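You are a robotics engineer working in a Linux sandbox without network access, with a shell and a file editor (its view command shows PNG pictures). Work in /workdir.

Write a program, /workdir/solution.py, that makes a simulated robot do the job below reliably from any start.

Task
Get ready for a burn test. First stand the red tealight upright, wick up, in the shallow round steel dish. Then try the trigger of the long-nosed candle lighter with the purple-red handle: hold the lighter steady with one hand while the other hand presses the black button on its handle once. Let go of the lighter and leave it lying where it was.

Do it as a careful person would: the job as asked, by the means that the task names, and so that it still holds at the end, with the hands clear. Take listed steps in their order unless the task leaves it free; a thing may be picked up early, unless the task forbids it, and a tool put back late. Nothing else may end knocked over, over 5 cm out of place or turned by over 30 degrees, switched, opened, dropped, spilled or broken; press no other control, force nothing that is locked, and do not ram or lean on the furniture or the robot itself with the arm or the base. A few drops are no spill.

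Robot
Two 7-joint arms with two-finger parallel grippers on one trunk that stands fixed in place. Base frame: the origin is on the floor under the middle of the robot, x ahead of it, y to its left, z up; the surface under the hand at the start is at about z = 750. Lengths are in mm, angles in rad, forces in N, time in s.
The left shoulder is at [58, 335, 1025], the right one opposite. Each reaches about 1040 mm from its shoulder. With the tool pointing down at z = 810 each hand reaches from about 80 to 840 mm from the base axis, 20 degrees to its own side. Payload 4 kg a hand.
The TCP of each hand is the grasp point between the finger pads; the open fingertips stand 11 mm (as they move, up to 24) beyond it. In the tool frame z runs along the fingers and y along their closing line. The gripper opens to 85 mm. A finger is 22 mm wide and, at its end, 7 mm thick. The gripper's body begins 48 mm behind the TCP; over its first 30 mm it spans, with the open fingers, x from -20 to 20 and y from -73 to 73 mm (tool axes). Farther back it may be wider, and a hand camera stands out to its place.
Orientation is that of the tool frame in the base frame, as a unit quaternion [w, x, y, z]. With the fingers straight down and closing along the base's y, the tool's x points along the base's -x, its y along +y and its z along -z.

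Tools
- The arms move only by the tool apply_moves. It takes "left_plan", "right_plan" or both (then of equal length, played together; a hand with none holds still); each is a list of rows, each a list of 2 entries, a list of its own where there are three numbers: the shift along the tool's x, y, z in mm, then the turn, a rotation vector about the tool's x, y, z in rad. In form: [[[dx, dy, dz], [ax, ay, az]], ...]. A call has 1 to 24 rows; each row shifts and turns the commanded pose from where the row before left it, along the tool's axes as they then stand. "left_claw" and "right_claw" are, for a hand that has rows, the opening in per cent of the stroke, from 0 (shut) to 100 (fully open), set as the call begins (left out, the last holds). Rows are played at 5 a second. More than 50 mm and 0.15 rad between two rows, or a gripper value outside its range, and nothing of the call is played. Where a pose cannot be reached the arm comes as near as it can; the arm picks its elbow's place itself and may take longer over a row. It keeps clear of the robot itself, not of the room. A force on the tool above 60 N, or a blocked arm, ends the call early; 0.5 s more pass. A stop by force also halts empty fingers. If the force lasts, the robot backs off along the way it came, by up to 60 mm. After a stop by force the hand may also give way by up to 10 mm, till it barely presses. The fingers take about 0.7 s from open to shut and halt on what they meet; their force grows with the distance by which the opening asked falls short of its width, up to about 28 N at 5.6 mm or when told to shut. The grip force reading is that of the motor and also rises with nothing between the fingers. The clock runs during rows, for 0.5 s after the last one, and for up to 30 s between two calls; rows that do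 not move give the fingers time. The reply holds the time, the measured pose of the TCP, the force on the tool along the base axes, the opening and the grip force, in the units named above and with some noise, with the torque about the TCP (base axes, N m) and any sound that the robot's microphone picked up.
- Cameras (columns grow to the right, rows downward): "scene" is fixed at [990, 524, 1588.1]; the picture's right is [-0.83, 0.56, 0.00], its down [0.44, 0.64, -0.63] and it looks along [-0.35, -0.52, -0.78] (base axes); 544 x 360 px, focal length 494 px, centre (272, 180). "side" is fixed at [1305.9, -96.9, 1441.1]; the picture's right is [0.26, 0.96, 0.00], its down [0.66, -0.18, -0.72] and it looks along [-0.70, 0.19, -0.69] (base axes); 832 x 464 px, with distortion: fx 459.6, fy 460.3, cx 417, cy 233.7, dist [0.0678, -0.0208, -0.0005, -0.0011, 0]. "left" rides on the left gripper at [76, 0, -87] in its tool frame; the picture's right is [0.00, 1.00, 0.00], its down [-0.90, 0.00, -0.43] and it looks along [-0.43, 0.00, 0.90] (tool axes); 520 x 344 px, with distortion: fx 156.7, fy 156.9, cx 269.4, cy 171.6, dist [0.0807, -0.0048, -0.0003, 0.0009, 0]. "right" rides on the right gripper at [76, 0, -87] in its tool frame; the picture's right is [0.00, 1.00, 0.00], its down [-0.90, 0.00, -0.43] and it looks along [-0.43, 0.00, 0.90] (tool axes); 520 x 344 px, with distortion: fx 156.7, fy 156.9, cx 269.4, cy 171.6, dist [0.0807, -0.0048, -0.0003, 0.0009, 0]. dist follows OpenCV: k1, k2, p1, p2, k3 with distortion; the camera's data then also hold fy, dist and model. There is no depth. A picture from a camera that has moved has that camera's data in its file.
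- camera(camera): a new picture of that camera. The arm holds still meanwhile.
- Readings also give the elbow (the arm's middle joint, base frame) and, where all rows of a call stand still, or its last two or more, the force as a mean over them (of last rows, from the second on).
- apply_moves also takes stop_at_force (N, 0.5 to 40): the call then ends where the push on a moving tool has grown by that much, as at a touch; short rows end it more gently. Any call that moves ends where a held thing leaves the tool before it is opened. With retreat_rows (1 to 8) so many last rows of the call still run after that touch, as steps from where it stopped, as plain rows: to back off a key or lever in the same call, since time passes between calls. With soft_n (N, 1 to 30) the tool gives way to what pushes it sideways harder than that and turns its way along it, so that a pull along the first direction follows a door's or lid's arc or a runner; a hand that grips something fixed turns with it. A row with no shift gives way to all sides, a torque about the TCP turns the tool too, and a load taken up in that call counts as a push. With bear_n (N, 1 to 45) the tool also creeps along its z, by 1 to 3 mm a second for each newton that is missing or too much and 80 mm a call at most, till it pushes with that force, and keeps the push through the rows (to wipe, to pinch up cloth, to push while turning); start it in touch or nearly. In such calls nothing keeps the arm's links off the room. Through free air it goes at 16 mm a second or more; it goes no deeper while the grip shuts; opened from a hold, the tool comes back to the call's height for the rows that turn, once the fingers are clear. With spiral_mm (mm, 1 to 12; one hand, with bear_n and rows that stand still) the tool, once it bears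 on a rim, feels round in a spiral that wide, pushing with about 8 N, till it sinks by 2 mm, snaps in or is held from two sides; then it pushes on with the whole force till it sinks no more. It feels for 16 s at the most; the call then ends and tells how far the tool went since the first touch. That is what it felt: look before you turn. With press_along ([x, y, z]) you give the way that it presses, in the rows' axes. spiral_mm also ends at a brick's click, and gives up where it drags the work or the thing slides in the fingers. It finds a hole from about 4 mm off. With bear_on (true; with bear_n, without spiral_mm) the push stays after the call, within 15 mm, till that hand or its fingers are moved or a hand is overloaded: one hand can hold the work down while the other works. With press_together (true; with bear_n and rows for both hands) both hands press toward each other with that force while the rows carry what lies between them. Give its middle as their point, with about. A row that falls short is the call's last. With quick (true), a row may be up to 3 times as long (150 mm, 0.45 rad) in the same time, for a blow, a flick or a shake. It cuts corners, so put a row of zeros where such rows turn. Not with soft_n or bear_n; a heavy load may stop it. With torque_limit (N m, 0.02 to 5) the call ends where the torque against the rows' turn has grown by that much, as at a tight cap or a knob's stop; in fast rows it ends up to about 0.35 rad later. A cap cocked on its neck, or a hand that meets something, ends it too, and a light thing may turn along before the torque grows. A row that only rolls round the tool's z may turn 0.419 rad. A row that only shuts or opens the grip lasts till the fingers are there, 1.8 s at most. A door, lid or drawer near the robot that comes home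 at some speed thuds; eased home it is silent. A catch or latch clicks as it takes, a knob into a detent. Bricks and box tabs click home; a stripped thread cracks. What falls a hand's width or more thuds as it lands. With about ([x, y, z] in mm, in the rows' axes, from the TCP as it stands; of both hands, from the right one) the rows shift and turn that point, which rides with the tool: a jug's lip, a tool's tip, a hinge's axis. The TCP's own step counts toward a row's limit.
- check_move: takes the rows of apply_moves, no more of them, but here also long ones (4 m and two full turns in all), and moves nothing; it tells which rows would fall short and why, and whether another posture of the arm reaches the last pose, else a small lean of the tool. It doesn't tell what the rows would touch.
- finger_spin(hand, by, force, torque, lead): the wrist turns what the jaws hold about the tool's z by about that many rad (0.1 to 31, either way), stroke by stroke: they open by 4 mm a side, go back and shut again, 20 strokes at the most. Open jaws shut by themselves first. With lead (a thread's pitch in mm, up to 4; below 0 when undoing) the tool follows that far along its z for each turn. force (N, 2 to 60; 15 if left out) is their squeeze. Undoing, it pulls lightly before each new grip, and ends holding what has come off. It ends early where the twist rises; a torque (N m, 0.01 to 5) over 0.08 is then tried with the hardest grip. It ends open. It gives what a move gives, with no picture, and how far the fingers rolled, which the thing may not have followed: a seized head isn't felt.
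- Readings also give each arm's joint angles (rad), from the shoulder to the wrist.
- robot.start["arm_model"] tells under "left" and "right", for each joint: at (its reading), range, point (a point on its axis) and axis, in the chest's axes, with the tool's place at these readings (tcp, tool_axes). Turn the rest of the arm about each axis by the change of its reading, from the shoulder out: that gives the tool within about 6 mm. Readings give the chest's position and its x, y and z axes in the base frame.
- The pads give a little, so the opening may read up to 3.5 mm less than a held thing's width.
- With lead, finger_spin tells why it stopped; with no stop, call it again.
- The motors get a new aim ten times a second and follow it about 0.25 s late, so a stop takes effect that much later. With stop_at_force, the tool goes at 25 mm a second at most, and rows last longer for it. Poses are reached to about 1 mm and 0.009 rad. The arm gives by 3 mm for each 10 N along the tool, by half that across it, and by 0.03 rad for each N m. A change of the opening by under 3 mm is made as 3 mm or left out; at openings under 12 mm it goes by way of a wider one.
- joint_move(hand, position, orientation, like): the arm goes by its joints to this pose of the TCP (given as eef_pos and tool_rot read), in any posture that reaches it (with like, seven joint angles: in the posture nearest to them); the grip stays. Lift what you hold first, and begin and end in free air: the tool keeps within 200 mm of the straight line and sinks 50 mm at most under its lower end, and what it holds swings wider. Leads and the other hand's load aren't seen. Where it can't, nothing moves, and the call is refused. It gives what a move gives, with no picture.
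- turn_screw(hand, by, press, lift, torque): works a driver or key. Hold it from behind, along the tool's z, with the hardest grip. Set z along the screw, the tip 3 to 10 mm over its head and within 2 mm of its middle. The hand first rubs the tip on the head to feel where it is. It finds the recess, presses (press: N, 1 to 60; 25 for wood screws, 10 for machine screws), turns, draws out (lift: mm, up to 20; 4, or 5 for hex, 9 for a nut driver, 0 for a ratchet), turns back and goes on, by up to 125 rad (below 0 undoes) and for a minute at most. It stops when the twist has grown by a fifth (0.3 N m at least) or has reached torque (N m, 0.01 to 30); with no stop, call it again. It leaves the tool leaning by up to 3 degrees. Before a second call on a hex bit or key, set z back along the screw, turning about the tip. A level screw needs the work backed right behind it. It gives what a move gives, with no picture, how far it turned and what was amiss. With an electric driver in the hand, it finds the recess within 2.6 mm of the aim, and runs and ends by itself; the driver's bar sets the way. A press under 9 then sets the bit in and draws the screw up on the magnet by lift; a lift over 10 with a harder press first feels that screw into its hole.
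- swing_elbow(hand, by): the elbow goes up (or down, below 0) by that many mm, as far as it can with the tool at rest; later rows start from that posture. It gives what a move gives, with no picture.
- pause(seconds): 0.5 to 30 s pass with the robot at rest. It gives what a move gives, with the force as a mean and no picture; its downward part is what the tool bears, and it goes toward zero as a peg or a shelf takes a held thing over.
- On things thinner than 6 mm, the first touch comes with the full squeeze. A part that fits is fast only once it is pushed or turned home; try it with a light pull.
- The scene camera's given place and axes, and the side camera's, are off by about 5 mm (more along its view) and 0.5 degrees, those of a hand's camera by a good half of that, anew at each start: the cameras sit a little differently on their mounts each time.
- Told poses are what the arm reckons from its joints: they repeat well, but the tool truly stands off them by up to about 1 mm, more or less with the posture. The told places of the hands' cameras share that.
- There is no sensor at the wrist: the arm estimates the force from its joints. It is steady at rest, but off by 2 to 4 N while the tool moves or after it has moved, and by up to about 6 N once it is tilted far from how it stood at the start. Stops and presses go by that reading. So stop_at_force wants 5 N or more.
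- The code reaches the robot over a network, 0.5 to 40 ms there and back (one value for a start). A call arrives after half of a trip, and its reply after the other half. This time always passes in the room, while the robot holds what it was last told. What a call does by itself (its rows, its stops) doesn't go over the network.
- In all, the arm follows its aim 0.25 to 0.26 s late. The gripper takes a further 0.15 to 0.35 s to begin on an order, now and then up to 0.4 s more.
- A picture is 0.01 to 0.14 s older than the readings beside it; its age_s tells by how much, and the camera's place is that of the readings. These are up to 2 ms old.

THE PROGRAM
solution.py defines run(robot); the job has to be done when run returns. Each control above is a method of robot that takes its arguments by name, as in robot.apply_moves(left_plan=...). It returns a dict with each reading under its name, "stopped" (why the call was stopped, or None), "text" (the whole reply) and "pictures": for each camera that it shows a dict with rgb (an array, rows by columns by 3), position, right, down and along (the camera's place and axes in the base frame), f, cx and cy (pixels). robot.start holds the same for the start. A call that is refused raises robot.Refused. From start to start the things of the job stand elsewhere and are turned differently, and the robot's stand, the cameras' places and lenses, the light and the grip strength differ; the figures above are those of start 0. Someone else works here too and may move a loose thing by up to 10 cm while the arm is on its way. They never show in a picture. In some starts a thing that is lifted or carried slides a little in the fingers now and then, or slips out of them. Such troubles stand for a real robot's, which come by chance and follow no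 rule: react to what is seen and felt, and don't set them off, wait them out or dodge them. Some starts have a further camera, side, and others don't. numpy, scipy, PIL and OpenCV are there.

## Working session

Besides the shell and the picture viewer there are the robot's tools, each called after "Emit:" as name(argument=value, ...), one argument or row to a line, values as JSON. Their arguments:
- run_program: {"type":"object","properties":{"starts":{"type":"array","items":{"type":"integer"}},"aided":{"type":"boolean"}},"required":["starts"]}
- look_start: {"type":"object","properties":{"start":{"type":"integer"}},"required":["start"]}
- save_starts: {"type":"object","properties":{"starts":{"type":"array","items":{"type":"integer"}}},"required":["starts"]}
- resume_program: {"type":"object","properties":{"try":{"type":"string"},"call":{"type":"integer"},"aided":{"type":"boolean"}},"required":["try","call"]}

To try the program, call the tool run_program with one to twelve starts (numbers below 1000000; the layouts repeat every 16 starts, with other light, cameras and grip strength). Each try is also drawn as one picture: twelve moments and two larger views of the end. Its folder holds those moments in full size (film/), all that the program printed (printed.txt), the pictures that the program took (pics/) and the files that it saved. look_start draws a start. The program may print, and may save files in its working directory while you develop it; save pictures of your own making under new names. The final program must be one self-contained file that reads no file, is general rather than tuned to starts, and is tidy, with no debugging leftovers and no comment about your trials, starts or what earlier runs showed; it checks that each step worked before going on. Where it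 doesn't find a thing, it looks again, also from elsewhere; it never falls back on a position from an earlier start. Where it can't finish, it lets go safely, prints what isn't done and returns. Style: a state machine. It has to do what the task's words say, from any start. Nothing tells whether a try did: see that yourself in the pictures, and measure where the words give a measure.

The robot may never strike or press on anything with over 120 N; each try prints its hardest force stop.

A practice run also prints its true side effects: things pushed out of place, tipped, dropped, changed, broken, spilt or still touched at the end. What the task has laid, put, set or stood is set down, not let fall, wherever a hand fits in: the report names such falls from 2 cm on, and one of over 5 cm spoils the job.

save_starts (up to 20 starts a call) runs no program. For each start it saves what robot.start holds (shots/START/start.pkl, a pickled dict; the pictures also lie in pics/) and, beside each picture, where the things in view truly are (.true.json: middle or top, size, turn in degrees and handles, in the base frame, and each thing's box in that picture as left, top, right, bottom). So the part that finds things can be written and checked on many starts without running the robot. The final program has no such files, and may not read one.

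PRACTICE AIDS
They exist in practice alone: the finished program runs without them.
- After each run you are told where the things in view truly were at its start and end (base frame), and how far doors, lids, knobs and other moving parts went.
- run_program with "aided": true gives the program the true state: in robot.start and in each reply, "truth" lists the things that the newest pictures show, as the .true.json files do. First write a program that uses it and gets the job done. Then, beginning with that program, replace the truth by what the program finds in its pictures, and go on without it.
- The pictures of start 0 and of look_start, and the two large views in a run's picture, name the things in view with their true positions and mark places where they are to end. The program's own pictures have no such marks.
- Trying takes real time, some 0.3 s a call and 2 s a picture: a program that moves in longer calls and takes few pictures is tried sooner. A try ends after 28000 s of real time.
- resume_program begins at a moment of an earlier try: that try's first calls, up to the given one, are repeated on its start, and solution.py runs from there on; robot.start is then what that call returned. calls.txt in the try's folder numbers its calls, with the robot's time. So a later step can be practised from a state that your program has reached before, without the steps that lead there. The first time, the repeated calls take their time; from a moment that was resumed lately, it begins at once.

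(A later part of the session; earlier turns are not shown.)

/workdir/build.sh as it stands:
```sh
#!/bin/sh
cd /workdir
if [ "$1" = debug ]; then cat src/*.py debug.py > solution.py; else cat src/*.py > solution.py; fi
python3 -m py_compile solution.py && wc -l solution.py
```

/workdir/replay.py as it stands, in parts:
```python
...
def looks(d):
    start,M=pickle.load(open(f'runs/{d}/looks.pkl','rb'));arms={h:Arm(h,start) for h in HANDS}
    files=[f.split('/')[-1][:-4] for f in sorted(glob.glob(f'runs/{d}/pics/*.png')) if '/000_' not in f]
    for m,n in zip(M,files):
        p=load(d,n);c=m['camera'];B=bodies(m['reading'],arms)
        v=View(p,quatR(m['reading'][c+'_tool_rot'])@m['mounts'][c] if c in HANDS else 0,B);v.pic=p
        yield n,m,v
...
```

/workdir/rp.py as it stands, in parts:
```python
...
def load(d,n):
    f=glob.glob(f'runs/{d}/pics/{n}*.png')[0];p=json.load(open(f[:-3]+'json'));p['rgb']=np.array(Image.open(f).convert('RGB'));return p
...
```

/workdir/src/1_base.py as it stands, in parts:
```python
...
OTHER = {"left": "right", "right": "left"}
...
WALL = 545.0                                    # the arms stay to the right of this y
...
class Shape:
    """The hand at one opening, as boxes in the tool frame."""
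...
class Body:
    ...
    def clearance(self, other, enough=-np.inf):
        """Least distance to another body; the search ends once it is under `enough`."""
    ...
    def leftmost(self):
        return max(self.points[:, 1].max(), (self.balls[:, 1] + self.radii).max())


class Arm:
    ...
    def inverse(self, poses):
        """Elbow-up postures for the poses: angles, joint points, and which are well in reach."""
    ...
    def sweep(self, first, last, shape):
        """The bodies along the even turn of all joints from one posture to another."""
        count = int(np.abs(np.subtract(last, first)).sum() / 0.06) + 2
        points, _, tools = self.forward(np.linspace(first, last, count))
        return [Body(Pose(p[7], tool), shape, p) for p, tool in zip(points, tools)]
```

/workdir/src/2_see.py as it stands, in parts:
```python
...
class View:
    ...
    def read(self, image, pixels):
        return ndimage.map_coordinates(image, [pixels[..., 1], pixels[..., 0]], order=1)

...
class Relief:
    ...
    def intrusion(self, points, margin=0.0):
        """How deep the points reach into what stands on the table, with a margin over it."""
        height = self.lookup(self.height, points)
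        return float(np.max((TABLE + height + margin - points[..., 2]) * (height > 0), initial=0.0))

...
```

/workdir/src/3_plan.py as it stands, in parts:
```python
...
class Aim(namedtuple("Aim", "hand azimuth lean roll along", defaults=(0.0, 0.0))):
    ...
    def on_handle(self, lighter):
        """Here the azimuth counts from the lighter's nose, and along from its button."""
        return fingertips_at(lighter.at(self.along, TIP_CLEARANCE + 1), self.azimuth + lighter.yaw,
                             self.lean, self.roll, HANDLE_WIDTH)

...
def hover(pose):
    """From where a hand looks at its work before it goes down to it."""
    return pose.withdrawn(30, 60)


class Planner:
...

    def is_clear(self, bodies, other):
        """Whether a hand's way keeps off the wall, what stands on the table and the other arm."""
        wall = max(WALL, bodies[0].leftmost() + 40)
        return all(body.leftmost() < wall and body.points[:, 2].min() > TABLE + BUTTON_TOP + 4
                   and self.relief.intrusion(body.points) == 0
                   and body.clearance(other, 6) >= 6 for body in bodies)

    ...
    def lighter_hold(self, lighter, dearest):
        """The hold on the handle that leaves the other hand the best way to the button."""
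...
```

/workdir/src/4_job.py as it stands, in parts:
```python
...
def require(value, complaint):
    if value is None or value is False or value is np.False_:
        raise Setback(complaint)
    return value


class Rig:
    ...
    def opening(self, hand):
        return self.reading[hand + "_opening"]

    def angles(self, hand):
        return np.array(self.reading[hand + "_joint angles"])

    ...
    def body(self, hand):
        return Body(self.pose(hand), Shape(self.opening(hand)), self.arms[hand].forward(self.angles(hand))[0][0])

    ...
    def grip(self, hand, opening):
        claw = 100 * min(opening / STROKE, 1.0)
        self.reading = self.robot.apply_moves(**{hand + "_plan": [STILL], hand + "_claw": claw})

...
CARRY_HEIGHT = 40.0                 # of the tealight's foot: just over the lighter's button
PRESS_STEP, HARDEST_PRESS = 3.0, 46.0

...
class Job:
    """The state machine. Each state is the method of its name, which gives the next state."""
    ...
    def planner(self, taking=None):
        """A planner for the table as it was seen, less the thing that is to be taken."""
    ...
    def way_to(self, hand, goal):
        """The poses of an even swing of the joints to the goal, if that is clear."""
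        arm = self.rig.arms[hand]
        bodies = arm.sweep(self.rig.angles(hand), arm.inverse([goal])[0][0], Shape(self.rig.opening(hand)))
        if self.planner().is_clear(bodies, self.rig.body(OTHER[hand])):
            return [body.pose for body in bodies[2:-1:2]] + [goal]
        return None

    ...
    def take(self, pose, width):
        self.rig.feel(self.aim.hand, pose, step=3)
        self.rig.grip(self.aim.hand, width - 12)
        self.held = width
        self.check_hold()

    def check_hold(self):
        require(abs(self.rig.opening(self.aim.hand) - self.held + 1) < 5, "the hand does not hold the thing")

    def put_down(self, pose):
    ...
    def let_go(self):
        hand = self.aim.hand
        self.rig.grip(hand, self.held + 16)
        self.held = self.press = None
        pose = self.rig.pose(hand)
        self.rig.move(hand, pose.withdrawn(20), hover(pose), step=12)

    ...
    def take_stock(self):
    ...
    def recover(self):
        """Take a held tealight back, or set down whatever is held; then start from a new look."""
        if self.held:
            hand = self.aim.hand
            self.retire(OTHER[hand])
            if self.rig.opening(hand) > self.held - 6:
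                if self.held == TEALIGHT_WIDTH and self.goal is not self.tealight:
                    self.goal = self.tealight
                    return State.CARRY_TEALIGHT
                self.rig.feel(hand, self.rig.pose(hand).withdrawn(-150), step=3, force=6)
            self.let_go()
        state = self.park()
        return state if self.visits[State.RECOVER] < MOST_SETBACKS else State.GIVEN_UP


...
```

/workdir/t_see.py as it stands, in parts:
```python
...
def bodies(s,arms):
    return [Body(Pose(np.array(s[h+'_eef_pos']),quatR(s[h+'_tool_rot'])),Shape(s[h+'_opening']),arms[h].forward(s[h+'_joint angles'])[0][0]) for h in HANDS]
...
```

```bash
cd /workdir && cat > t_way.py <<'EOF'
exec(open('replay.py').read().split("if __name__=='__main__':\n  for")[0])
exec(open('src/3_plan.py').read()+open('src/4_job.py').read())
d='007_start11'
start,M=pickle.load(open(f'runs/{d}/looks.pkl','rb'))
start['pictures']={c:load(d,'000_'+c) for c in ('scene','right','left','side')}
class F: Refused=KeyError
f=F();f.start=start;j=Job(f)
L=list(looks(d))
for k,(n,m,v) in enumerate(L): print(k,n,m['state'],end='; ')
j.views=[v for n,m,v in L[9:13]];j.rig.reading=dict(L[12][1]['reading']);j.stood=True;j.take_stock()
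P=j.planner('lighter');aim=P.lighter_hold(j.lighter,1.5);print(aim)
hand=aim.hand;arm=j.rig.arms[hand];goal=hover(aim.on_handle(j.lighter))
for name,q0,sh,PP in (('ideal',P.parked[hand],24,P),('real',j.rig.angles(hand),48,j.planner())):
    q1=arm.inverse([goal])[0][0];print(name,q0,q1)
    B=arm.sweep(q0,q1,Shape(sh));o=j.rig.body(OTHER[hand])
    print([ (round(b.leftmost()),round(b.points[:,2].min()),round(PP.relief.intrusion(b.points)),round(b.clearance(o))) for b in B[::6]])
EOF
python3 t_way.py
```

```text
0 008_scene survey; 1 009_right survey; 2 010_left survey; 3 011_side survey; 4 018_right reach_tealight; 5 020_right grip_tealight; 6 026_right carry_tealight; 7 028_right stand_tealight; 8 033_right check_tealight; 9 038_scene survey; 10 039_right survey; 11 040_left survey; 12 041_side survey; 13 043_scene survey; 14 044_right survey; 15 045_left survey; 16 046_side survey; 17 050_left reach_lighter; 18 053_left grip_lighter; 19 062_right reach_button; 20 085_scene survey; 21 086_right survey; 22 087_left survey; 23 088_side survey; Aim(hand='left', azimuth=0.0, lean=np.float64(0.72), roll=0.0, along=-68.0)
ideal [-0.46  0.18 -0.2   1.98 -0.65  0.51  1.07] [-0.34  0.98 -0.2   1.2  -0.53  1.28  2.14]
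[(491, 995, 0, 536), (500, 982, 0, 537), (507, 968, 0, 537), (514, 954, 0, 537), (520, 938, 0, 537), (525, 922, 0, 537), (530, 905, 0, 537), (533, 887, 0, 537), (536, 869, 0, 537), (538, 851, 0, 537), (539, 832, 0, 537)]
real [-0.71  0.21 -0.49  1.97 -0.51  0.48  0.95] [-0.34  0.98 -0.2   1.2  -0.53  1.28  2.14]
[(491, 996, 0, 536), (502, 988, 0, 536), (512, 978, 0, 536), (521, 967, 0, 536), (528, 955, 0, 536), (535, 942, 0, 536), (540, 928, 0, 536), (544, 913, 0, 536), (546, 897, 0, 536), (546, 881, 0, 537), (545, 864, 0, 537), (542, 846, 0, 537)]
```

```bash
cd /workdir && python3 - <<'EOF'
import re
p='src/4_job.py';s=open(p).read()
s=s.replace('''        self.rig.grip(self.aim.hand, width - 12)
        self.held = width
        self.check_hold()

    def check_hold(self):
        require(abs(self.rig.opening(self.aim.hand) - self.held + 1) < 5, "the hand does not hold the thing")
''','''        self.rig.grip(self.aim.hand, width - SQUEEZE)
        self.held = width
        self.check_hold()

    def holds(self):
        """Whether something of the right width keeps the fingers from the opening asked."""
        return -0.6 * SQUEEZE < self.rig.opening(self.aim.hand) - self.held < 3

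    def check_hold(self):
        require(self.holds(), "the hand does not hold the thing")
''')
s=s.replace('''            if self.rig.opening(hand) > self.held - 6:
''','''            if self.holds():
''')
s=s.replace('''        self.rig.grip(hand, self.held + 16)
''','''        self.rig.grip(hand, max(self.held, self.rig.opening(hand)) + 16)
''')
s=s.replace('''PRESS_STEP, HARDEST''','''SQUEEZE = 3.5                       # asked under a thing's width; more could crush the foil cup
PRESS_STEP, HARDEST''')
s=s.replace('''is_clear(bodies, self.rig.body(OTHER[hand])):''','''is_clear(bodies, self.rig.body(OTHER[hand]), WALL + 8):''')
open(p,'w').write(s)
p='src/3_plan.py';s=open(p).read()
s=s.replace('''    def is_clear(self, bodies, other):
        """Whether a hand's way keeps off the wall, what stands on the table and the other arm."""
        wall = max(WALL, bodies[0].leftmost() + 40)''','''    def is_clear(self, bodies, other, wall=WALL):
        """Whether a hand's way keeps off the wall, what stands on the table and the other arm."""
        wall = max(wall, bodies[0].leftmost() + 40)''')
open(p,'w').write(s)
EOF
./build.sh debug
```

```text
1221 solution.py
```

Emit:
run_program(
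  starts=[11,2,5,6,7],
  aided=true,
)

```text
start 11: the program ran to its end; ended at 148 s after 67 calls; force stops 0; side effects: none; picture: runs/011_start11/film.png
truly, at the start (base frame, mm): tealight middle [812.0, 187.0, 757.0], turned 0.0 degrees; burn dish top [867.0, -84.0, 754.0], turned 162.0 degrees; candle lighter middle [601.0, 139.0, 763.0], turned -98.0 degrees; lighter button middle [603.0, 156.0, 779.0], slid to -0.0 (shut 0.0, open 3.0); spent tealight cup middle [780.0, 119.0, 757.0], turned -90.0 degrees; open box left side flap middle [837.0, 346.0, 755.0], turned to 7.0 degrees (shut 90.0, open 0.0); open box left corner flap middle [868.0, 231.0, 786.0], turned to 2.0 degrees (shut 90.0, open 0.0); steel test dish middle [867.0, -84.0, 757.0], turned 162.0 degrees
truly, at the end (base frame, mm): tealight middle [864.0, -85.0, 761.0], turned -10.0 degrees; burn dish top [867.0, -84.0, 754.0], turned 162.0 degrees; candle lighter middle [602.0, 140.0, 763.0], turned -98.0 degrees; lighter button middle [604.0, 156.0, 779.0], slid to -0.0 (shut 0.0, open 3.0); open box left side flap middle [837.0, 346.0, 755.0], turned to 7.0 degrees (shut 90.0, open 0.0); third blank locking flap middle [855.0, -345.0, 755.0], turned to -0.0 degrees (shut 90.0, open 0.0); bottom blank locking flap middle [851.0, -345.0, 751.0], turned to -0.0 degrees (shut 90.0, open 0.0); second blank locking flap middle [853.0, -341.0, 753.0], turned to -0.0 degrees (shut 90.0, open 0.0); top blank locking flap middle [857.0, -343.0, 757.0], turned to -0.0 degrees (shut 90.0, open 0.0); open box left corner flap middle [868.0, 231.0, 786.0], turned to 2.0 degrees (shut 90.0, open 0.0); bottom blank rim fold middle [887.0, -344.0, 751.0], turned to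 -0.0 degrees (shut 90.0, open 0.0); second blank rim fold middle [889.0, -341.0, 753.0], turned to -0.0 degrees (shut 90.0, open 0.0); top blank rim fold middle [893.0, -343.0, 757.0], turned to -0.0 degrees (shut 90.0, open 0.0); spent tealight cup middle [780.0, 119.0, 757.0], turned -90.0 degrees
truly, parts that move: lighter button slides from 0 (shut) to 3 (open) mm: -0 at the start, -0 to 3 on the way, -0 at the end; open box left side flap turns from 90 (shut) to 0 (open) degrees: 7 at the start, 7 to 7 on the way, 7 at the end; open box left corner flap turns from 90 (shut) to 0 (open) degrees: 2 at the start, 2 to 2 on the way, 2 at the end; second blank locking flap turns from 90 (shut) to 0 (open) degrees: -0 at the start, -0 to -0 on the way, -0 at the end; top blank locking flap turns from 90 (shut) to 0 (open) degrees: -0 at the start, -0 to -0 on the way, -0 at the end; bottom blank locking flap turns from 90 (shut) to 0 (open) degrees: -0 at the start, -0 to -0 on the way, -0 at the end; third blank locking flap turns from 90 (shut) to 0 (open) degrees: -0 at the start, -0 to -0 on the way, -0 at the end; bottom blank rim fold turns from 90 (shut) to 0 (open) degrees: -0 at the start, -0 to -0 on the way, -0 at the end
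Done.

start 2: the program ran to its end; ended at 188 s after 84 calls; force stops 0; side effects: none; picture: runs/011_start2/film.png
truly, at the start (base frame, mm): tealight middle [647.0, 206.0, 757.0], turned 167.0 degrees; burn dish top [689.0, -185.0, 754.0], turned 90.0 degrees; candle lighter middle [615.0, 71.0, 763.0], turned 7.0 degrees; lighter button middle [598.0, 69.0, 779.0], slid to -0.0 (shut 0.0, open 3.0); open box left side flap middle [837.0, 296.0, 755.0], turned to 7.0 degrees (shut 90.0, open 0.0); steel test dish middle [689.0, -185.0, 757.0], turned 90.0 degrees; spent tealight cup middle [780.0, 90.0, 757.0], turned -90.0 degrees; open box left corner flap middle [868.0, 181.0, 786.0], turned to 2.0 degrees (shut 90.0, open 0.0)
truly, at the end (base frame, mm): tealight middle [690.0, -186.0, 761.0], turned -165.0 degrees; burn dish top [689.0, -185.0, 754.0], turned 90.0 degrees; candle lighter middle [615.0, 71.0, 763.0], turned 7.0 degrees; lighter button middle [598.0, 69.0, 779.0], slid to -0.0 (shut 0.0, open 3.0); steel test dish middle [689.0, -185.0, 757.0], turned 90.0 degrees; open box left side flap middle [837.0, 296.0, 755.0], turned to 7.0 degrees (shut 90.0, open 0.0); second blank locking flap middle [853.0, -391.0, 753.0], turned to -0.0 degrees (shut 90.0, open 0.0); third blank locking flap middle [855.0, -395.0, 755.0], turned to -0.0 degrees (shut 90.0, open 0.0); top blank locking flap middle [857.0, -393.0, 757.0], turned to -0.0 degrees (shut 90.0, open 0.0); bottom blank locking flap middle [851.0, -395.0, 751.0], turned to -0.0 degrees (shut 90.0, open 0.0); top blank rim fold middle [893.0, -393.0, 757.0], turned to -0.0 degrees (shut 90.0, open 0.0); open box left corner flap middle [868.0, 181.0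, 786.0], turned to 2.0 degrees (shut 90.0, open 0.0); spent tealight cup middle [780.0, 90.0, 757.0], turned -90.0 degrees
truly, parts that move: lighter button slides from 0 (shut) to 3 (open) mm: -0 at the start, -0 to 3 on the way, -0 at the end; open box left side flap turns from 90 (shut) to 0 (open) degrees: 7 at the start, 7 to 7 on the way, 7 at the end; open box left corner flap turns from 90 (shut) to 0 (open) degrees: 2 at the start, 2 to 2 on the way, 2 at the end; second blank locking flap turns from 90 (shut) to 0 (open) degrees: -0 at the start, -0 to -0 on the way, -0 at the end; third blank locking flap turns from 90 (shut) to 0 (open) degrees: -0 at the start, -0 to -0 on the way, -0 at the end; top blank locking flap turns from 90 (shut) to 0 (open) degrees: -0 at the start, -0 to -0 on the way, -0 at the end; bottom blank locking flap turns from 90 (shut) to 0 (open) degrees: -0 at the start, -0 to -0 on the way, -0 at the end; top blank rim fold turns from 90 (shut) to 0 (open) degrees: -0 at the start, -0 to -0 on the way, -0 at the end
CARRY_TEALIGHT: the right hand was stopped: stopped in row 7 (right hand): the held thing left the tool; the commanded pose is now the measured one
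Done.

start 5: the program ran to its end; ended at 166 s after 73 calls; force stops 0; side effects: none; picture: runs/011_start5/film.png
truly, at the start (base frame, mm): tealight middle [716.0, 107.0, 757.0], turned 105.0 degrees; burn dish top [751.0, -197.0, 754.0], turned -12.0 degrees; candle lighter middle [719.0, -28.0, 763.0], turned -34.0 degrees; lighter button middle [705.0, -19.0, 779.0], slid to -0.0 (shut 0.0, open 3.0); steel test dish middle [751.0, -197.0, 757.0], turned -12.0 degrees; spent tealight cup middle [797.0, 80.0, 757.0], turned -90.0 degrees
truly, at the end (base frame, mm): tealight middle [751.0, -197.0, 761.0], turned 118.0 degrees; burn dish top [751.0, -197.0, 754.0], turned -12.0 degrees; candle lighter middle [720.0, -27.0, 763.0], turned -34.0 degrees; lighter button middle [706.0, -17.0, 779.0], slid to -0.0 (shut 0.0, open 3.0); steel test dish middle [751.0, -197.0, 757.0], turned -12.0 degrees; open box left side flap middle [887.0, 396.0, 755.0], turned to 7.0 degrees (shut 90.0, open 0.0); open box left corner flap middle [918.0, 280.0, 786.0], turned to 2.0 degrees (shut 90.0, open 0.0); bottom blank locking flap middle [901.0, -295.0, 751.0], turned to -0.0 degrees (shut 90.0, open 0.0); third blank locking flap middle [905.0, -295.0, 755.0], turned to -0.0 degrees (shut 90.0, open 0.0); second blank locking flap middle [903.0, -291.0, 753.0], turned to -0.0 degrees (shut 90.0, open 0.0); top blank locking flap middle [907.0, -293.0, 757.0], turned to -0.0 degrees (shut 90.0, open 0.0)
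truly, parts that move: lighter button slides from 0 (shut) to 3 (open) mm: -0 at the start, -0 to 3 on the way, -0 at the end; open box left side flap turns from 90 (shut) to 0 (open) degrees: 7 at the start, 7 to 7 on the way, 7 at the end; open box left corner flap turns from 90 (shut) to 0 (open) degrees: 2 at the start, 2 to 2 on the way, 2 at the end; bottom blank locking flap turns from 90 (shut) to 0 (open) degrees: -0 at the start, -0 to -0 on the way, -0 at the end; third blank locking flap turns from 90 (shut) to 0 (open) degrees: -0 at the start, -0 to -0 on the way, -0 at the end; second blank locking flap turns from 90 (shut) to 0 (open) degrees: -0 at the start, -0 to -0 on the way, -0 at the end; top blank locking flap turns from 90 (shut) to 0 (open) degrees: -0 at the start, -0 to -0 on the way, -0 at the end; top blank rim fold turns from 90 (shut) to 0 (open) degrees: -0 at the start, -0 to -0 on the way, -0 at the end
Done.

start 6: the program ran to its end; ended at 183 s after 84 calls; force stops 0; side effects: none; picture: runs/011_start6/film.png
truly, at the start (base frame, mm): tealight middle [804.0, 248.0, 757.0], turned 134.0 degrees; burn dish top [931.0, -59.0, 754.0], turned -88.0 degrees; candle lighter middle [715.0, 222.0, 763.0], turned 81.0 degrees; lighter button middle [712.0, 206.0, 779.0], slid to -0.0 (shut 0.0, open 3.0); spent tealight cup middle [880.0, 231.0, 757.0], turned -90.0 degrees
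truly, at the end (base frame, mm): tealight middle [934.0, -59.0, 761.0], turned 96.0 degrees; burn dish top [931.0, -59.0, 754.0], turned -88.0 degrees; candle lighter middle [717.0, 222.0, 763.0], turned 81.0 degrees; lighter button middle [715.0, 206.0, 779.0], slid to -0.0 (shut 0.0, open 3.0); spent tealight cup middle [880.0, 231.0, 757.0], turned -90.0 degrees
truly, parts that move: lighter button slides from 0 (shut) to 3 (open) mm: -0 at the start, -0 to 3 on the way, -0 at the end; bottom blank left front corner flap turns from 90 (shut) to 0 (open) degrees: 0 at the start, 0 to 0 on the way, 0 at the end; third blank left front corner flap turns from 90 (shut) to 0 (open) degrees: 0 at the start, 0 to 0 on the way, 0 at the end; second blank left front corner flap turns from 90 (shut) to 0 (open) degrees: 0 at the start, 0 to 0 on the way, 0 at the end; top blank left front corner flap turns from 90 (shut) to 0 (open) degrees: 0 at the start, 0 to 0 on the way, 0 at the end; second blank locking flap turns from 90 (shut) to 0 (open) degrees: -0 at the start, -0 to -0 on the way, -0 at the end; top blank locking flap turns from 90 (shut) to 0 (open) degrees: -0 at the start, -0 to -0 on the way, -0 at the end; third blank locking flap turns from 90 (shut) to 0 (open) degrees: -0 at the start, -0 to -0 on the way, -0 at the end
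CARRY_TEALIGHT: the right hand was stopped: stopped in row 24 (right hand): the held thing left the tool; the commanded pose is now the measured one
Done.

start 7: the program ran to its end; ended at 178 s after 83 calls; force stops 0; side effects: none; picture: runs/011_start7/film.png
truly, at the start (base frame, mm): tealight middle [769.0, 314.0, 757.0], turned 23.0 degrees; burn dish top [766.0, 82.0, 754.0], turned -170.0 degrees; candle lighter middle [693.0, -198.0, 763.0], turned 55.0 degrees; lighter button middle [683.0, -212.0, 779.0], slid to -0.0 (shut 0.0, open 3.0); bottom blank locking flap middle [901.0, -295.0, 751.0], turned to -0.0 degrees (shut 90.0, open 0.0); second blank locking flap middle [903.0, -291.0, 753.0], turned to -0.0 degrees (shut 90.0, open 0.0); third blank locking flap middle [905.0, -295.0, 755.0], turned to -0.0 degrees (shut 90.0, open 0.0); top blank locking flap middle [907.0, -293.0, 757.0], turned to -0.0 degrees (shut 90.0, open 0.0); top blank rim fold middle [943.0, -293.0, 757.0], turned to -0.0 degrees (shut 90.0, open 0.0)
truly, at the end (base frame, mm): tealight middle [765.0, 82.0, 761.0], turned -47.0 degrees; burn dish top [766.0, 82.0, 754.0], turned -170.0 degrees; candle lighter middle [694.0, -199.0, 763.0], turned 55.0 degrees; lighter button middle [684.0, -213.0, 779.0], slid to -0.0 (shut 0.0, open 3.0); open box left side flap middle [887.0, 396.0, 755.0], turned to 7.0 degrees (shut 90.0, open 0.0); open box left corner flap middle [918.0, 280.0, 786.0], turned to 2.0 degrees (shut 90.0, open 0.0); bottom blank locking flap middle [901.0, -295.0, 751.0], turned to -0.0 degrees (shut 90.0, open 0.0); third blank locking flap middle [905.0, -295.0, 755.0], turned to -0.0 degrees (shut 90.0, open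 0.0); second blank locking flap middle [903.0, -291.0, 753.0], turned to -0.0 degrees (shut 90.0, open 0.0); top blank locking flap middle [907.0, -293.0, 757.0], turned to -0.0 degrees (shut 90.0, open 0.0); steel test dish middle [766.0, 82.0, 757.0], turned -170.0 degrees
truly, parts that move: lighter button slides from 0 (shut) to 3 (open) mm: -0 at the start, -0 to 3 on the way, -0 at the end; bottom blank locking flap turns from 90 (shut) to 0 (open) degrees: -0 at the start, -0 to -0 on the way, -0 at the end; second blank locking flap turns from 90 (shut) to 0 (open) degrees: -0 at the start, -0 to -0 on the way, -0 at the end; third blank locking flap turns from 90 (shut) to 0 (open) degrees: -0 at the start, -0 to -0 on the way, -0 at the end; top blank locking flap turns from 90 (shut) to 0 (open) degrees: -0 at the start, -0 to -0 on the way, -0 at the end; top blank rim fold turns from 90 (shut) to 0 (open) degrees: -0 at the start, -0 to -0 on the way, -0 at the end; open box left side flap turns from 90 (shut) to 0 (open) degrees: 7 at the start, 7 to 7 on the way, 7 at the end; open box left corner flap turns from 90 (shut) to 0 (open) degrees: 2 at the start, 2 to 2 on the way, 2 at the end
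GRIP_TEALIGHT: the tealight is not between the fingers
Done.
```

```bash
cd /workdir && for s in 2 6; do grep -A32 -m1 "^GRIP_TEALIGHT" runs/011_start$s/log.txt | cut -c1-120,160-260; echo; done
```

```text
GRIP_TEALIGHT
   mv 38.6 r 21 {'stop_at_force': 8.0} [645.6, 202.0, 778.1] F [-2.54, -0.66, 0.39] op 58.1 q [ 0.77  1.16  0.1   0.84 -
   cam right
   mv 39.9 r 3 {'stop_at_force': 8.0} [644.3, 202.7, 778.7] F [-2.09, 0.17, 1.53] op 58.3 q [ 0.77  1.15  0.1   0.84 -0.
   mv 41.2 r 1 {'right_claw': 40.588235294117645} [644.3, 202.7, 778.7] F [-2.24, 1.07, 0.43] op 36.7 q [ 0.77  1.16  0.
  => CARRY_TEALIGHT 0.1s  T[ 0.08 -1.14] D[0. 6.] L[0.24 8.46] -0.0   
CARRY_TEALIGHT
   mv 43.1 r 15 {} [646.4, 162.3, 817.3] F [0.6, -2.3, 0.3] op 34.3 q [ 0.75  1.03  0.12  0.99 -0.13  0.72  0.04] stoppe left the tool; the commanded pose is now the measured one  
  !!  Setback('the right hand was stopped: stopped in row 7 (right hand): the held thing left the tool; the commanded po86] D[0. 6.] L[0.24 8.46] -0.0
RECOVER
   mv 44.3 r 1 {'right_claw': 63.52941176470588} [645.9, 162.6, 817.4] F [-0.12, -0.33, -0.23] op 54.3 q [ 0.75  1.03  0
   mv 46.8 r 10 {} [627.9, 147.6, 902.6] F [-1.58, -1.84, -0.32] op 54.3 q [ 0.75  0.88  0.12  1.03 -0.11  0.83  0.03]  
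PARK
   mv 52.8 r 23 {} [662.2, -167.2, 985.2] F [-1.4, -1.8, 0.7] op 54.3 q [ 0.04  0.51 -0.13  1.54 -0.34  0.65  0.55]   
   mv 57.7 r 22 {} [559.2, -370.1, 1018.7] F [-1.36, -1.03, 0.8] op 54.3 q [-0.47  0.18 -0.2   1.98 -0.66  0.51  1.09]  
  => SURVEY 0.8s  T[0.08 0.86] D[0. 6.] L[0.24 8.46] -0.0   
  => SURVEY 0.8s  T[0.08 0.86] D[0. 6.] L[0.24 8.46] -0.0   
SURVEY
   cam scene
   cam right
   cam left
   cam side
  => REACH_TEALIGHT 0.6s  T[1.1  0.24] D[0. 6.] L[0.26 8.44] -0.2   
REACH_TEALIGHT
   mv 64.5 r 24 {} [671.8, -98.8, 959.9] F [0.7, 0.1, 0.4] op 54.3 q [ 0.19  0.61 -0.1   1.42 -0.28  0.7   0.51]   
   mv 69.9 r 24 {} [630.5, 185.6, 863.0] F [0.41, -0.11, -0.99] op 54.3 q [ 0.76  0.99  0.08  0.93 -0.09  0.82  0.06]   
   cam right
  => GRIP_TEALIGHT 0.8s  T[ 0.72 -1.28] D[0. 6.] L[0.26 8.44] -0.2 ('right', array([0.74, 0.4 , 0.  , 0.  ]))  
GRIP_TEALIGHT
   mv 74.5 r 20 {'stop_at_force': 8.0} [645.6, 200.8, 777.9] F [0.94, -0.42, 0.57] op 53.9 q [ 0.76  1.16  0.07  0.84 -0
   cam right
   mv 75.8 r 3 {'stop_at_force': 8.0} [644.0, 201.5, 778.0] F [0.0, -0.28, 0.35] op 54.3 q [ 0.76  1.15  0.07  0.86 -0.1
   mv 76.9 r 1 {'right_claw': 40.588235294117645} [644.0, 201.6, 778.2] F [0.25, 0.0, 1.02] op 36.3 q [ 0.77  1.15  0.08

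GRIP_TEALIGHT
   mv 38.0 r 20 {'stop_at_force': 8.0} [797.6, 239.2, 775.9] F [0.25, -1.79, -0.75] op 58.0 q [ 0.56  1.4   0.    0.6  -
   cam right
   mv 39.3 r 3 {'stop_at_force': 8.0} [798.2, 238.2, 776.1] F [0.12, -2.13, -0.23] op 58.5 q [ 0.56  1.4   0.    0.6  -0
   mv 41.0 r 1 {'right_claw': 40.588235294117645} [798.2, 238.2, 776.1] F [0.16, -2.11, -0.22] op 36.9 q [ 0.56  1.4   0
  => CARRY_TEALIGHT 0.1s  T[-0.29  0.23] D[-8.  3.] L[-8.33  1.89] 0.4   
CARRY_TEALIGHT
   mv 46.2 r 24 {} [855.8, -60.8, 814.4] F [0.73, -1.18, 1.5] op 34.3 q [ 0.69  1.15  0.56  1.22 -1.15  0.05  0.53] stoping left the tool; the commanded pose is now the measured one  
  !!  Setback('the right hand was stopped: stopped in row 24 (right hand): the held thing left the tool; the commanded p 316.23] D[-8.  3.] L[-8.33  1.89] 0.4
RECOVER
   mv 47.4 r 1 {'right_claw': 63.52941176470588} [855.7, -60.6, 814.4] F [0.81, -0.35, 2.2] op 54.3 q [ 0.69  1.15  0.56
   mv 49.9 r 10 {} [809.1, -63.8, 881.8] F [0.63, -0.38, 0.83] op 54.3 q [ 0.76  0.96  0.58  1.41 -1.11  0.05  0.53]   
PARK
   mv 55.8 r 22 {} [714.0, -289.0, 950.2] F [1.0, -0.7, 0.1] op 54.3 q [ 0.2   0.55  0.3   1.72 -1.    0.36  0.94]   
   mv 60.6 r 21 {} [560.0, -370.1, 1019.4] F [0.13, -1.14, 0.48] op 54.3 q [-0.    0.17  0.34  1.99 -0.82  0.58  1.23]  
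  => SURVEY 0.8s  T[-58.29 316.23] D[-8.  3.] L[-8.33  1.89] 0.4   
  => SURVEY 0.8s  T[-58.29 316.23] D[-8.  3.] L[-8.33  1.89] 0.4   
SURVEY
   cam scene
   cam right
   cam left
   cam side
  => REACH_TEALIGHT 0.6s  T[-4.53  8.13] D[-8.  3.] L[-8.4   2.02] 0.5   
REACH_TEALIGHT
   mv 66.5 r 20 {} [644.0, -310.8, 947.3] F [-1.5, -0.3, 0.4] op 54.3 q [ 0.36  0.49  0.5   1.71 -0.51  0.59  0.68]   
   mv 70.9 r 19 {} [745.6, -203.4, 894.7] F [-0.2, -0.5, 0.9] op 54.3 q [ 0.57  0.79  0.58  1.44 -0.51  0.52  0.34]   
   mv 75.2 r 19 {} [813.1, -64.2, 852.9] F [0.83, -0.15, 1.57] op 54.3 q [ 0.7   1.02  0.61  1.21 -0.64  0.38  0.08]   
   cam right
  => GRIP_TEALIGHT 0.8s  T[-1.64 -1.53] D[-8.  3.] L[-8.4   2.02] 0.5 ('right', array([0.08, 0.7 , 0.  , 0.  ]))  
GRIP_TEALIGHT
   mv 79.9 r 20 {'stop_at_force': 8.0} [855.4, -71.8, 777.0] F [0.86, -1.31, 1.64] op 54.3 q [ 0.61  1.2   0.57  1.03 -0
   cam right
   mv 81.1 r 3 {'stop_at_force': 8.0} [855.1, -71.0, 777.3] F [0.64, -1.21, 1.04] op 54.3 q [ 0.62  1.21  0.57  1.03 -0.
```

View /workdir/runs/011_start6/film.png

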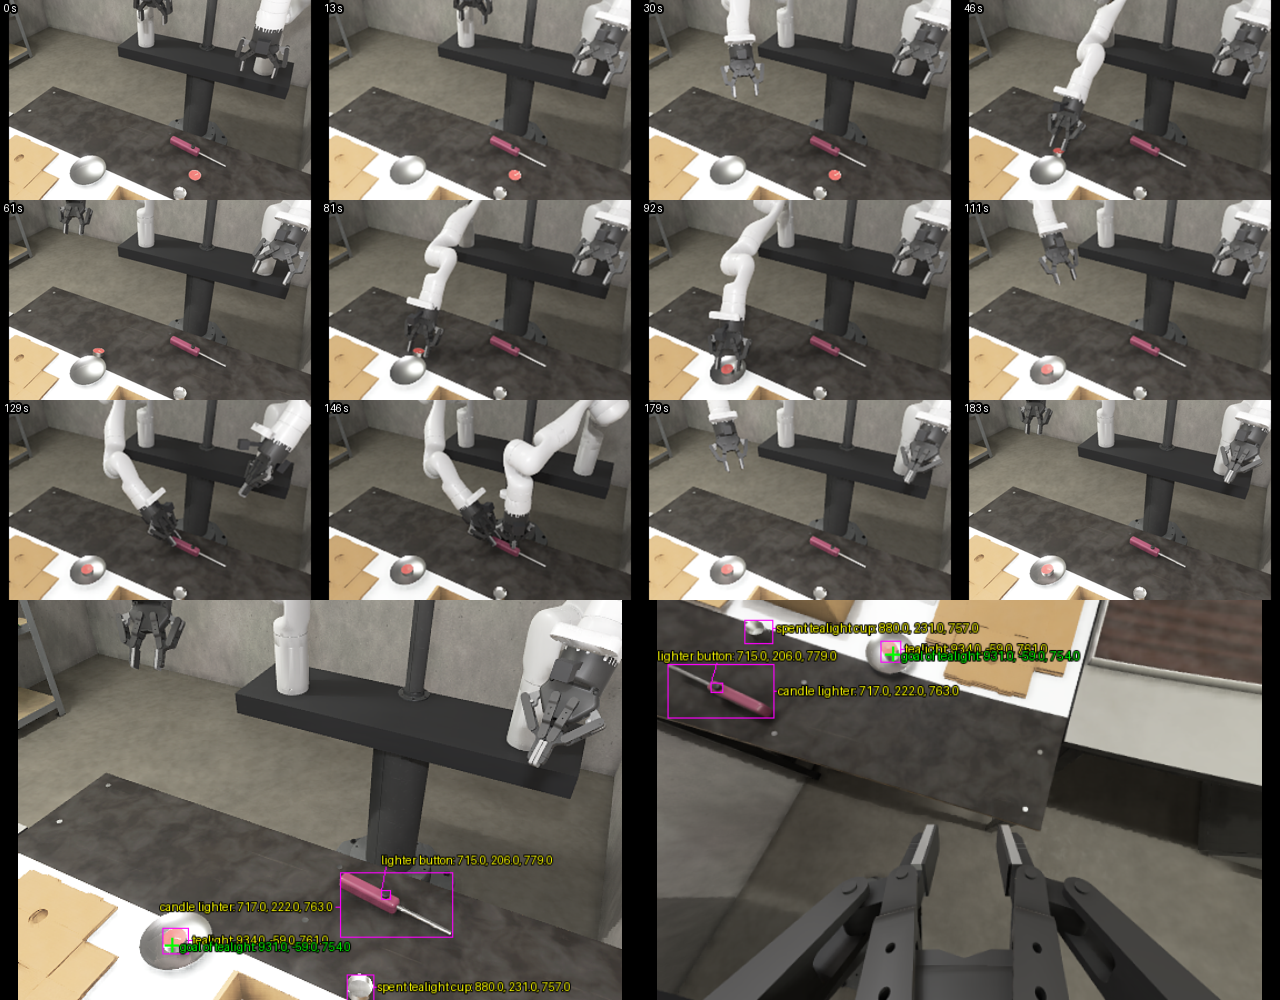

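Emit:
run_program(
  starts=[10,14,15,20],
  aided=true,
)

```text
start 10: the program ran to its end; ended at 145 s after 68 calls; force stops 0; side effects: none; picture: runs/012_start10/film.png
truly, at the start (base frame, mm): tealight middle [666.0, 241.0, 757.0], turned 99.0 degrees; burn dish top [804.0, -79.0, 754.0], turned 171.0 degrees; candle lighter middle [663.0, 81.0, 763.0], turned -41.0 degrees; lighter button middle [651.0, 92.0, 779.0], slid to -0.0 (shut 0.0, open 3.0); steel test dish middle [804.0, -79.0, 757.0], turned 171.0 degrees; spent tealight cup middle [830.0, 83.0, 757.0], turned -90.0 degrees
truly, at the end (base frame, mm): tealight middle [803.0, -79.0, 761.0], turned 88.0 degrees; burn dish top [804.0, -79.0, 754.0], turned 171.0 degrees; candle lighter middle [664.0, 81.0, 763.0], turned -40.0 degrees; lighter button middle [651.0, 92.0, 779.0], slid to -0.0 (shut 0.0, open 3.0); open box left side flap middle [887.0, 346.0, 755.0], turned to 7.0 degrees (shut 90.0, open 0.0); bottom blank locking flap middle [901.0, -345.0, 751.0], turned to -0.0 degrees (shut 90.0, open 0.0); second blank locking flap middle [903.0, -341.0, 753.0], turned to -0.0 degrees (shut 90.0, open 0.0); third blank locking flap middle [905.0, -345.0, 755.0], turned to -0.0 degrees (shut 90.0, open 0.0); top blank locking flap middle [907.0, -343.0, 757.0], turned to -0.0 degrees (shut 90.0, open 0.0); open box left corner flap middle [918.0, 230.0, 786.0], turned to 2.0 degrees (shut 90.0, open 0.0)
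truly, parts that move: lighter button slides from 0 (shut) to 3 (open) mm: -0 at the start, -0 to 3 on the way, -0 at the end; open box left side flap turns from 90 (shut) to 0 (open) degrees: 7 at the start, 7 to 7 on the way, 7 at the end; second blank locking flap turns from 90 (shut) to 0 (open) degrees: -0 at the start, -0 to -0 on the way, -0 at the end; bottom blank locking flap turns from 90 (shut) to 0 (open) degrees: -0 at the start, -0 to -0 on the way, -0 at the end; top blank locking flap turns from 90 (shut) to 0 (open) degrees: -0 at the start, -0 to -0 on the way, -0 at the end; third blank locking flap turns from 90 (shut) to 0 (open) degrees: -0 at the start, -0 to -0 on the way, -0 at the end; bottom blank left front corner flap turns from 90 (shut) to 0 (open) degrees: 0 at the start, 0 to 0 on the way, 0 at the end; third blank left front corner flap turns from 90 (shut) to 0 (open) degrees: 0 at the start, 0 to 0 on the way, 0 at the end
Done.

start 14: the program ran to its end; ended at 132 s after 63 calls; force stops 0; side effects: none; picture: runs/012_start14/film.png
truly, at the start (base frame, mm): tealight middle [824.0, 26.0, 757.0], turned 155.0 degrees; burn dish top [712.0, -251.0, 754.0], turned -178.0 degrees; candle lighter middle [575.0, 189.0, 763.0], turned 75.0 degrees; lighter button middle [571.0, 173.0, 779.0], slid to -0.0 (shut 0.0, open 3.0); steel test dish middle [712.0, -251.0, 757.0], turned -178.0 degrees; spent tealight cup middle [748.0, 30.0, 757.0], turned -90.0 degrees; open box left corner flap middle [868.0, 231.0, 786.0], turned to 2.0 degrees (shut 90.0, open 0.0); open box left side flap middle [837.0, 347.0, 755.0], turned to 7.0 degrees (shut 90.0, open 0.0); second blank locking flap middle [853.0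, -341.0, 753.0], turned to -0.0 degrees (shut 90.0, open 0.0); bottom blank locking flap middle [851.0, -345.0, 751.0], turned to -0.0 degrees (shut 90.0, open 0.0); third blank locking flap middle [855.0, -345.0, 755.0], turned to -0.0 degrees (shut 90.0, open 0.0); top blank locking flap middle [857.0, -343.0, 757.0], turned to -0.0 degrees (shut 90.0, open 0.0)
truly, at the end (base frame, mm): tealight middle [712.0, -250.0, 761.0], turned 109.0 degrees; burn dish top [712.0, -251.0, 754.0], turned -178.0 degrees; candle lighter middle [575.0, 189.0, 763.0], turned 75.0 degrees; lighter button middle [571.0, 173.0, 779.0], slid to -0.0 (shut 0.0, open 3.0); steel test dish middle [712.0, -251.0, 757.0], turned -178.0 degrees; open box left side flap middle [837.0, 347.0, 755.0], turned to 7.0 degrees (shut 90.0, open 0.0); third blank locking flap middle [855.0, -345.0, 755.0], turned to -0.0 degrees (shut 90.0, open 0.0); second blank locking flap middle [853.0, -341.0, 753.0], turned to -0.0 degrees (shut 90.0, open 0.0); bottom blank locking flap middle [851.0, -345.0, 751.0], turned to -0.0 degrees (shut 90.0, open 0.0); top blank locking flap middle [857.0, -343.0, 757.0], turned to -0.0 degrees (shut 90.0, open 0.0); open box left corner flap middle [868.0, 231.0, 786.0], turned to 2.0 degrees (shut 90.0, open 0.0); bottom blank rim fold middle [887.0, -344.0, 751.0], turned to -0.0 degrees (shut 90.0, open 0.0); second blank rim fold middle [889.0, -341.0, 753.0], turned to -0.0 degrees (shut 90.0, open 0.0); top blank rim fold middle [893.0, -343.0, 757.0], turned to -0.0 degrees (shut 90.0, open 0.0)
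truly, parts that move: lighter button slides from 0 (shut) to 3 (open) mm: -0 at the start, -0 to 3 on the way, -0 at the end; open box left corner flap turns from 90 (shut) to 0 (open) degrees: 2 at the start, 2 to 2 on the way, 2 at the end; open box left side flap turns from 90 (shut) to 0 (open) degrees: 7 at the start, 7 to 7 on the way, 7 at the end; second blank locking flap turns from 90 (shut) to 0 (open) degrees: -0 at the start, -0 to -0 on the way, -0 at the end; bottom blank locking flap turns from 90 (shut) to 0 (open) degrees: -0 at the start, -0 to -0 on the way, -0 at the end; third blank locking flap turns from 90 (shut) to 0 (open) degrees: -0 at the start, -0 to -0 on the way, -0 at the end; top blank locking flap turns from 90 (shut) to 0 (open) degrees: -0 at the start, -0 to -0 on the way, -0 at the end; second blank rim fold turns from 90 (shut) to 0 (open) degrees: -0 at the start, -0 to -0 on the way, -0 at the end
Done.

start 15: the program ran to its end; ended at 167 s after 72 calls; force stops 0; side effects: none; picture: runs/012_start15/film.png
truly, at the start (base frame, mm): tealight middle [668.0, 77.0, 757.0], turned -29.0 degrees; burn dish top [892.0, -54.0, 754.0], turned -74.0 degrees; candle lighter middle [708.0, -203.0, 763.0], turned 11.0 degrees; lighter button middle [691.0, -206.0, 779.0], slid to -0.0 (shut 0.0, open 3.0); second blank locking flap middle [903.0, -341.0, 753.0], turned to -0.0 degrees (shut 90.0, open 0.0); bottom blank locking flap middle [901.0, -345.0, 751.0], turned to -0.0 degrees (shut 90.0, open 0.0); third blank locking flap middle [905.0, -345.0, 755.0], turned to -0.0 degrees (shut 90.0, open 0.0); top blank locking flap middle [907.0, -343.0, 757.0], turned to -0.0 degrees (shut 90.0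, open 0.0)
truly, at the end (base frame, mm): tealight middle [892.0, -54.0, 761.0], turned -31.0 degrees; burn dish top [892.0, -54.0, 754.0], turned -74.0 degrees; candle lighter middle [708.0, -203.0, 763.0], turned 11.0 degrees; lighter button middle [692.0, -206.0, 779.0], slid to -0.0 (shut 0.0, open 3.0); open box left side flap middle [887.0, 346.0, 755.0], turned to 7.0 degrees (shut 90.0, open 0.0); bottom blank locking flap middle [901.0, -345.0, 751.0], turned to -0.0 degrees (shut 90.0, open 0.0); second blank locking flap middle [903.0, -341.0, 753.0], turned to -0.0 degrees (shut 90.0, open 0.0); third blank locking flap middle [905.0, -345.0, 755.0], turned to -0.0 degrees (shut 90.0, open 0.0); top blank locking flap middle [907.0, -343.0, 757.0], turned to -0.0 degrees (shut 90.0, open 0.0)
truly, parts that move: lighter button slides from 0 (shut) to 3 (open) mm: -0 at the start, -0 to 3 on the way, -0 at the end; second blank locking flap turns from 90 (shut) to 0 (open) degrees: -0 at the start, -0 to -0 on the way, -0 at the end; bottom blank locking flap turns from 90 (shut) to 0 (open) degrees: -0 at the start, -0 to -0 on the way, -0 at the end; third blank locking flap turns from 90 (shut) to 0 (open) degrees: -0 at the start, -0 to -0 on the way, -0 at the end; top blank locking flap turns from 90 (shut) to 0 (open) degrees: -0 at the start, -0 to -0 on the way, -0 at the end; open box left side flap turns from 90 (shut) to 0 (open) degrees: 7 at the start, 7 to 7 on the way, 7 at the end; open box left corner flap turns from 90 (shut) to 0 (open) degrees: 2 at the start, 2 to 2 on the way, 2 at the end; top blank rim fold turns from 90 (shut) to 0 (open) degrees: -0 at the start, -0 to -0 on the way, -0 at the end
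Done.

start 20: the program ran to its end; ended at 270 s after 118 calls; force stops 0; side effects: none; picture: runs/012_start20/film.png
truly, at the start (base frame, mm): tealight middle [863.0, 156.0, 757.0], turned 138.0 degrees; burn dish top [967.0, -97.0, 754.0], turned 161.0 degrees; candle lighter middle [660.0, -164.0, 763.0], turned -157.0 degrees; lighter button middle [675.0, -158.0, 779.0], slid to -0.0 (shut 0.0, open 3.0)
truly, at the end (base frame, mm): tealight middle [967.0, -96.0, 761.0], turned 161.0 degrees; burn dish top [967.0, -97.0, 754.0], turned 161.0 degrees; candle lighter middle [660.0, -165.0, 763.0], turned -156.0 degrees; lighter button middle [675.0, -159.0, 779.0], slid to -0.0 (shut 0.0, open 3.0); open box left side flap middle [887.0, 346.0, 755.0], turned to 7.0 degrees (shut 90.0, open 0.0); bottom blank locking flap middle [901.0, -345.0, 751.0], turned to -0.0 degrees (shut 90.0, open 0.0); second blank locking flap middle [903.0, -341.0, 753.0], turned to -0.0 degrees (shut 90.0, open 0.0); third blank locking flap middle [905.0, -345.0, 755.0], turned to -0.0 degrees (shut 90.0, open 0.0); top blank locking flap middle [907.0, -343.0, 757.0], turned to -0.0 degrees (shut 90.0, open 0.0); open box left corner flap middle [918.0, 230.0, 786.0], turned to 2.0 degrees (shut 90.0, open 0.0)
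truly, parts that move: lighter button slides from 0 (shut) to 3 (open) mm: -0 at the start, -0 to 3 on the way, -0 at the end; open box left side flap turns from 90 (shut) to 0 (open) degrees: 7 at the start, 7 to 7 on the way, 7 at the end; open box left corner flap turns from 90 (shut) to 0 (open) degrees: 2 at the start, 2 to 2 on the way, 2 at the end; bottom blank locking flap turns from 90 (shut) to 0 (open) degrees: -0 at the start, -0 to -0 on the way, -0 at the end; second blank locking flap turns from 90 (shut) to 0 (open) degrees: -0 at the start, -0 to -0 on the way, -0 at the end; third blank locking flap turns from 90 (shut) to 0 (open) degrees: -0 at the start, -0 to -0 on the way, -0 at the end; top blank locking flap turns from 90 (shut) to 0 (open) degrees: -0 at the start, -0 to -0 on the way, -0 at the end; third blank left front corner flap turns from 90 (shut) to 0 (open) degrees: 0 at the start, 0 to 0 on the way, 0 at the end
GRIP_TEALIGHT: the tealight is not between the fingers
STAND_TEALIGHT: the left hand was stopped: stopped in row 10 (left hand): the held thing left the tool; the commanded pose is now the measured one
CARRY_TEALIGHT: the right hand was stopped: stopped in row 6 (right hand): the held thing left the tool; the commanded pose is now the measured one
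Done.
```

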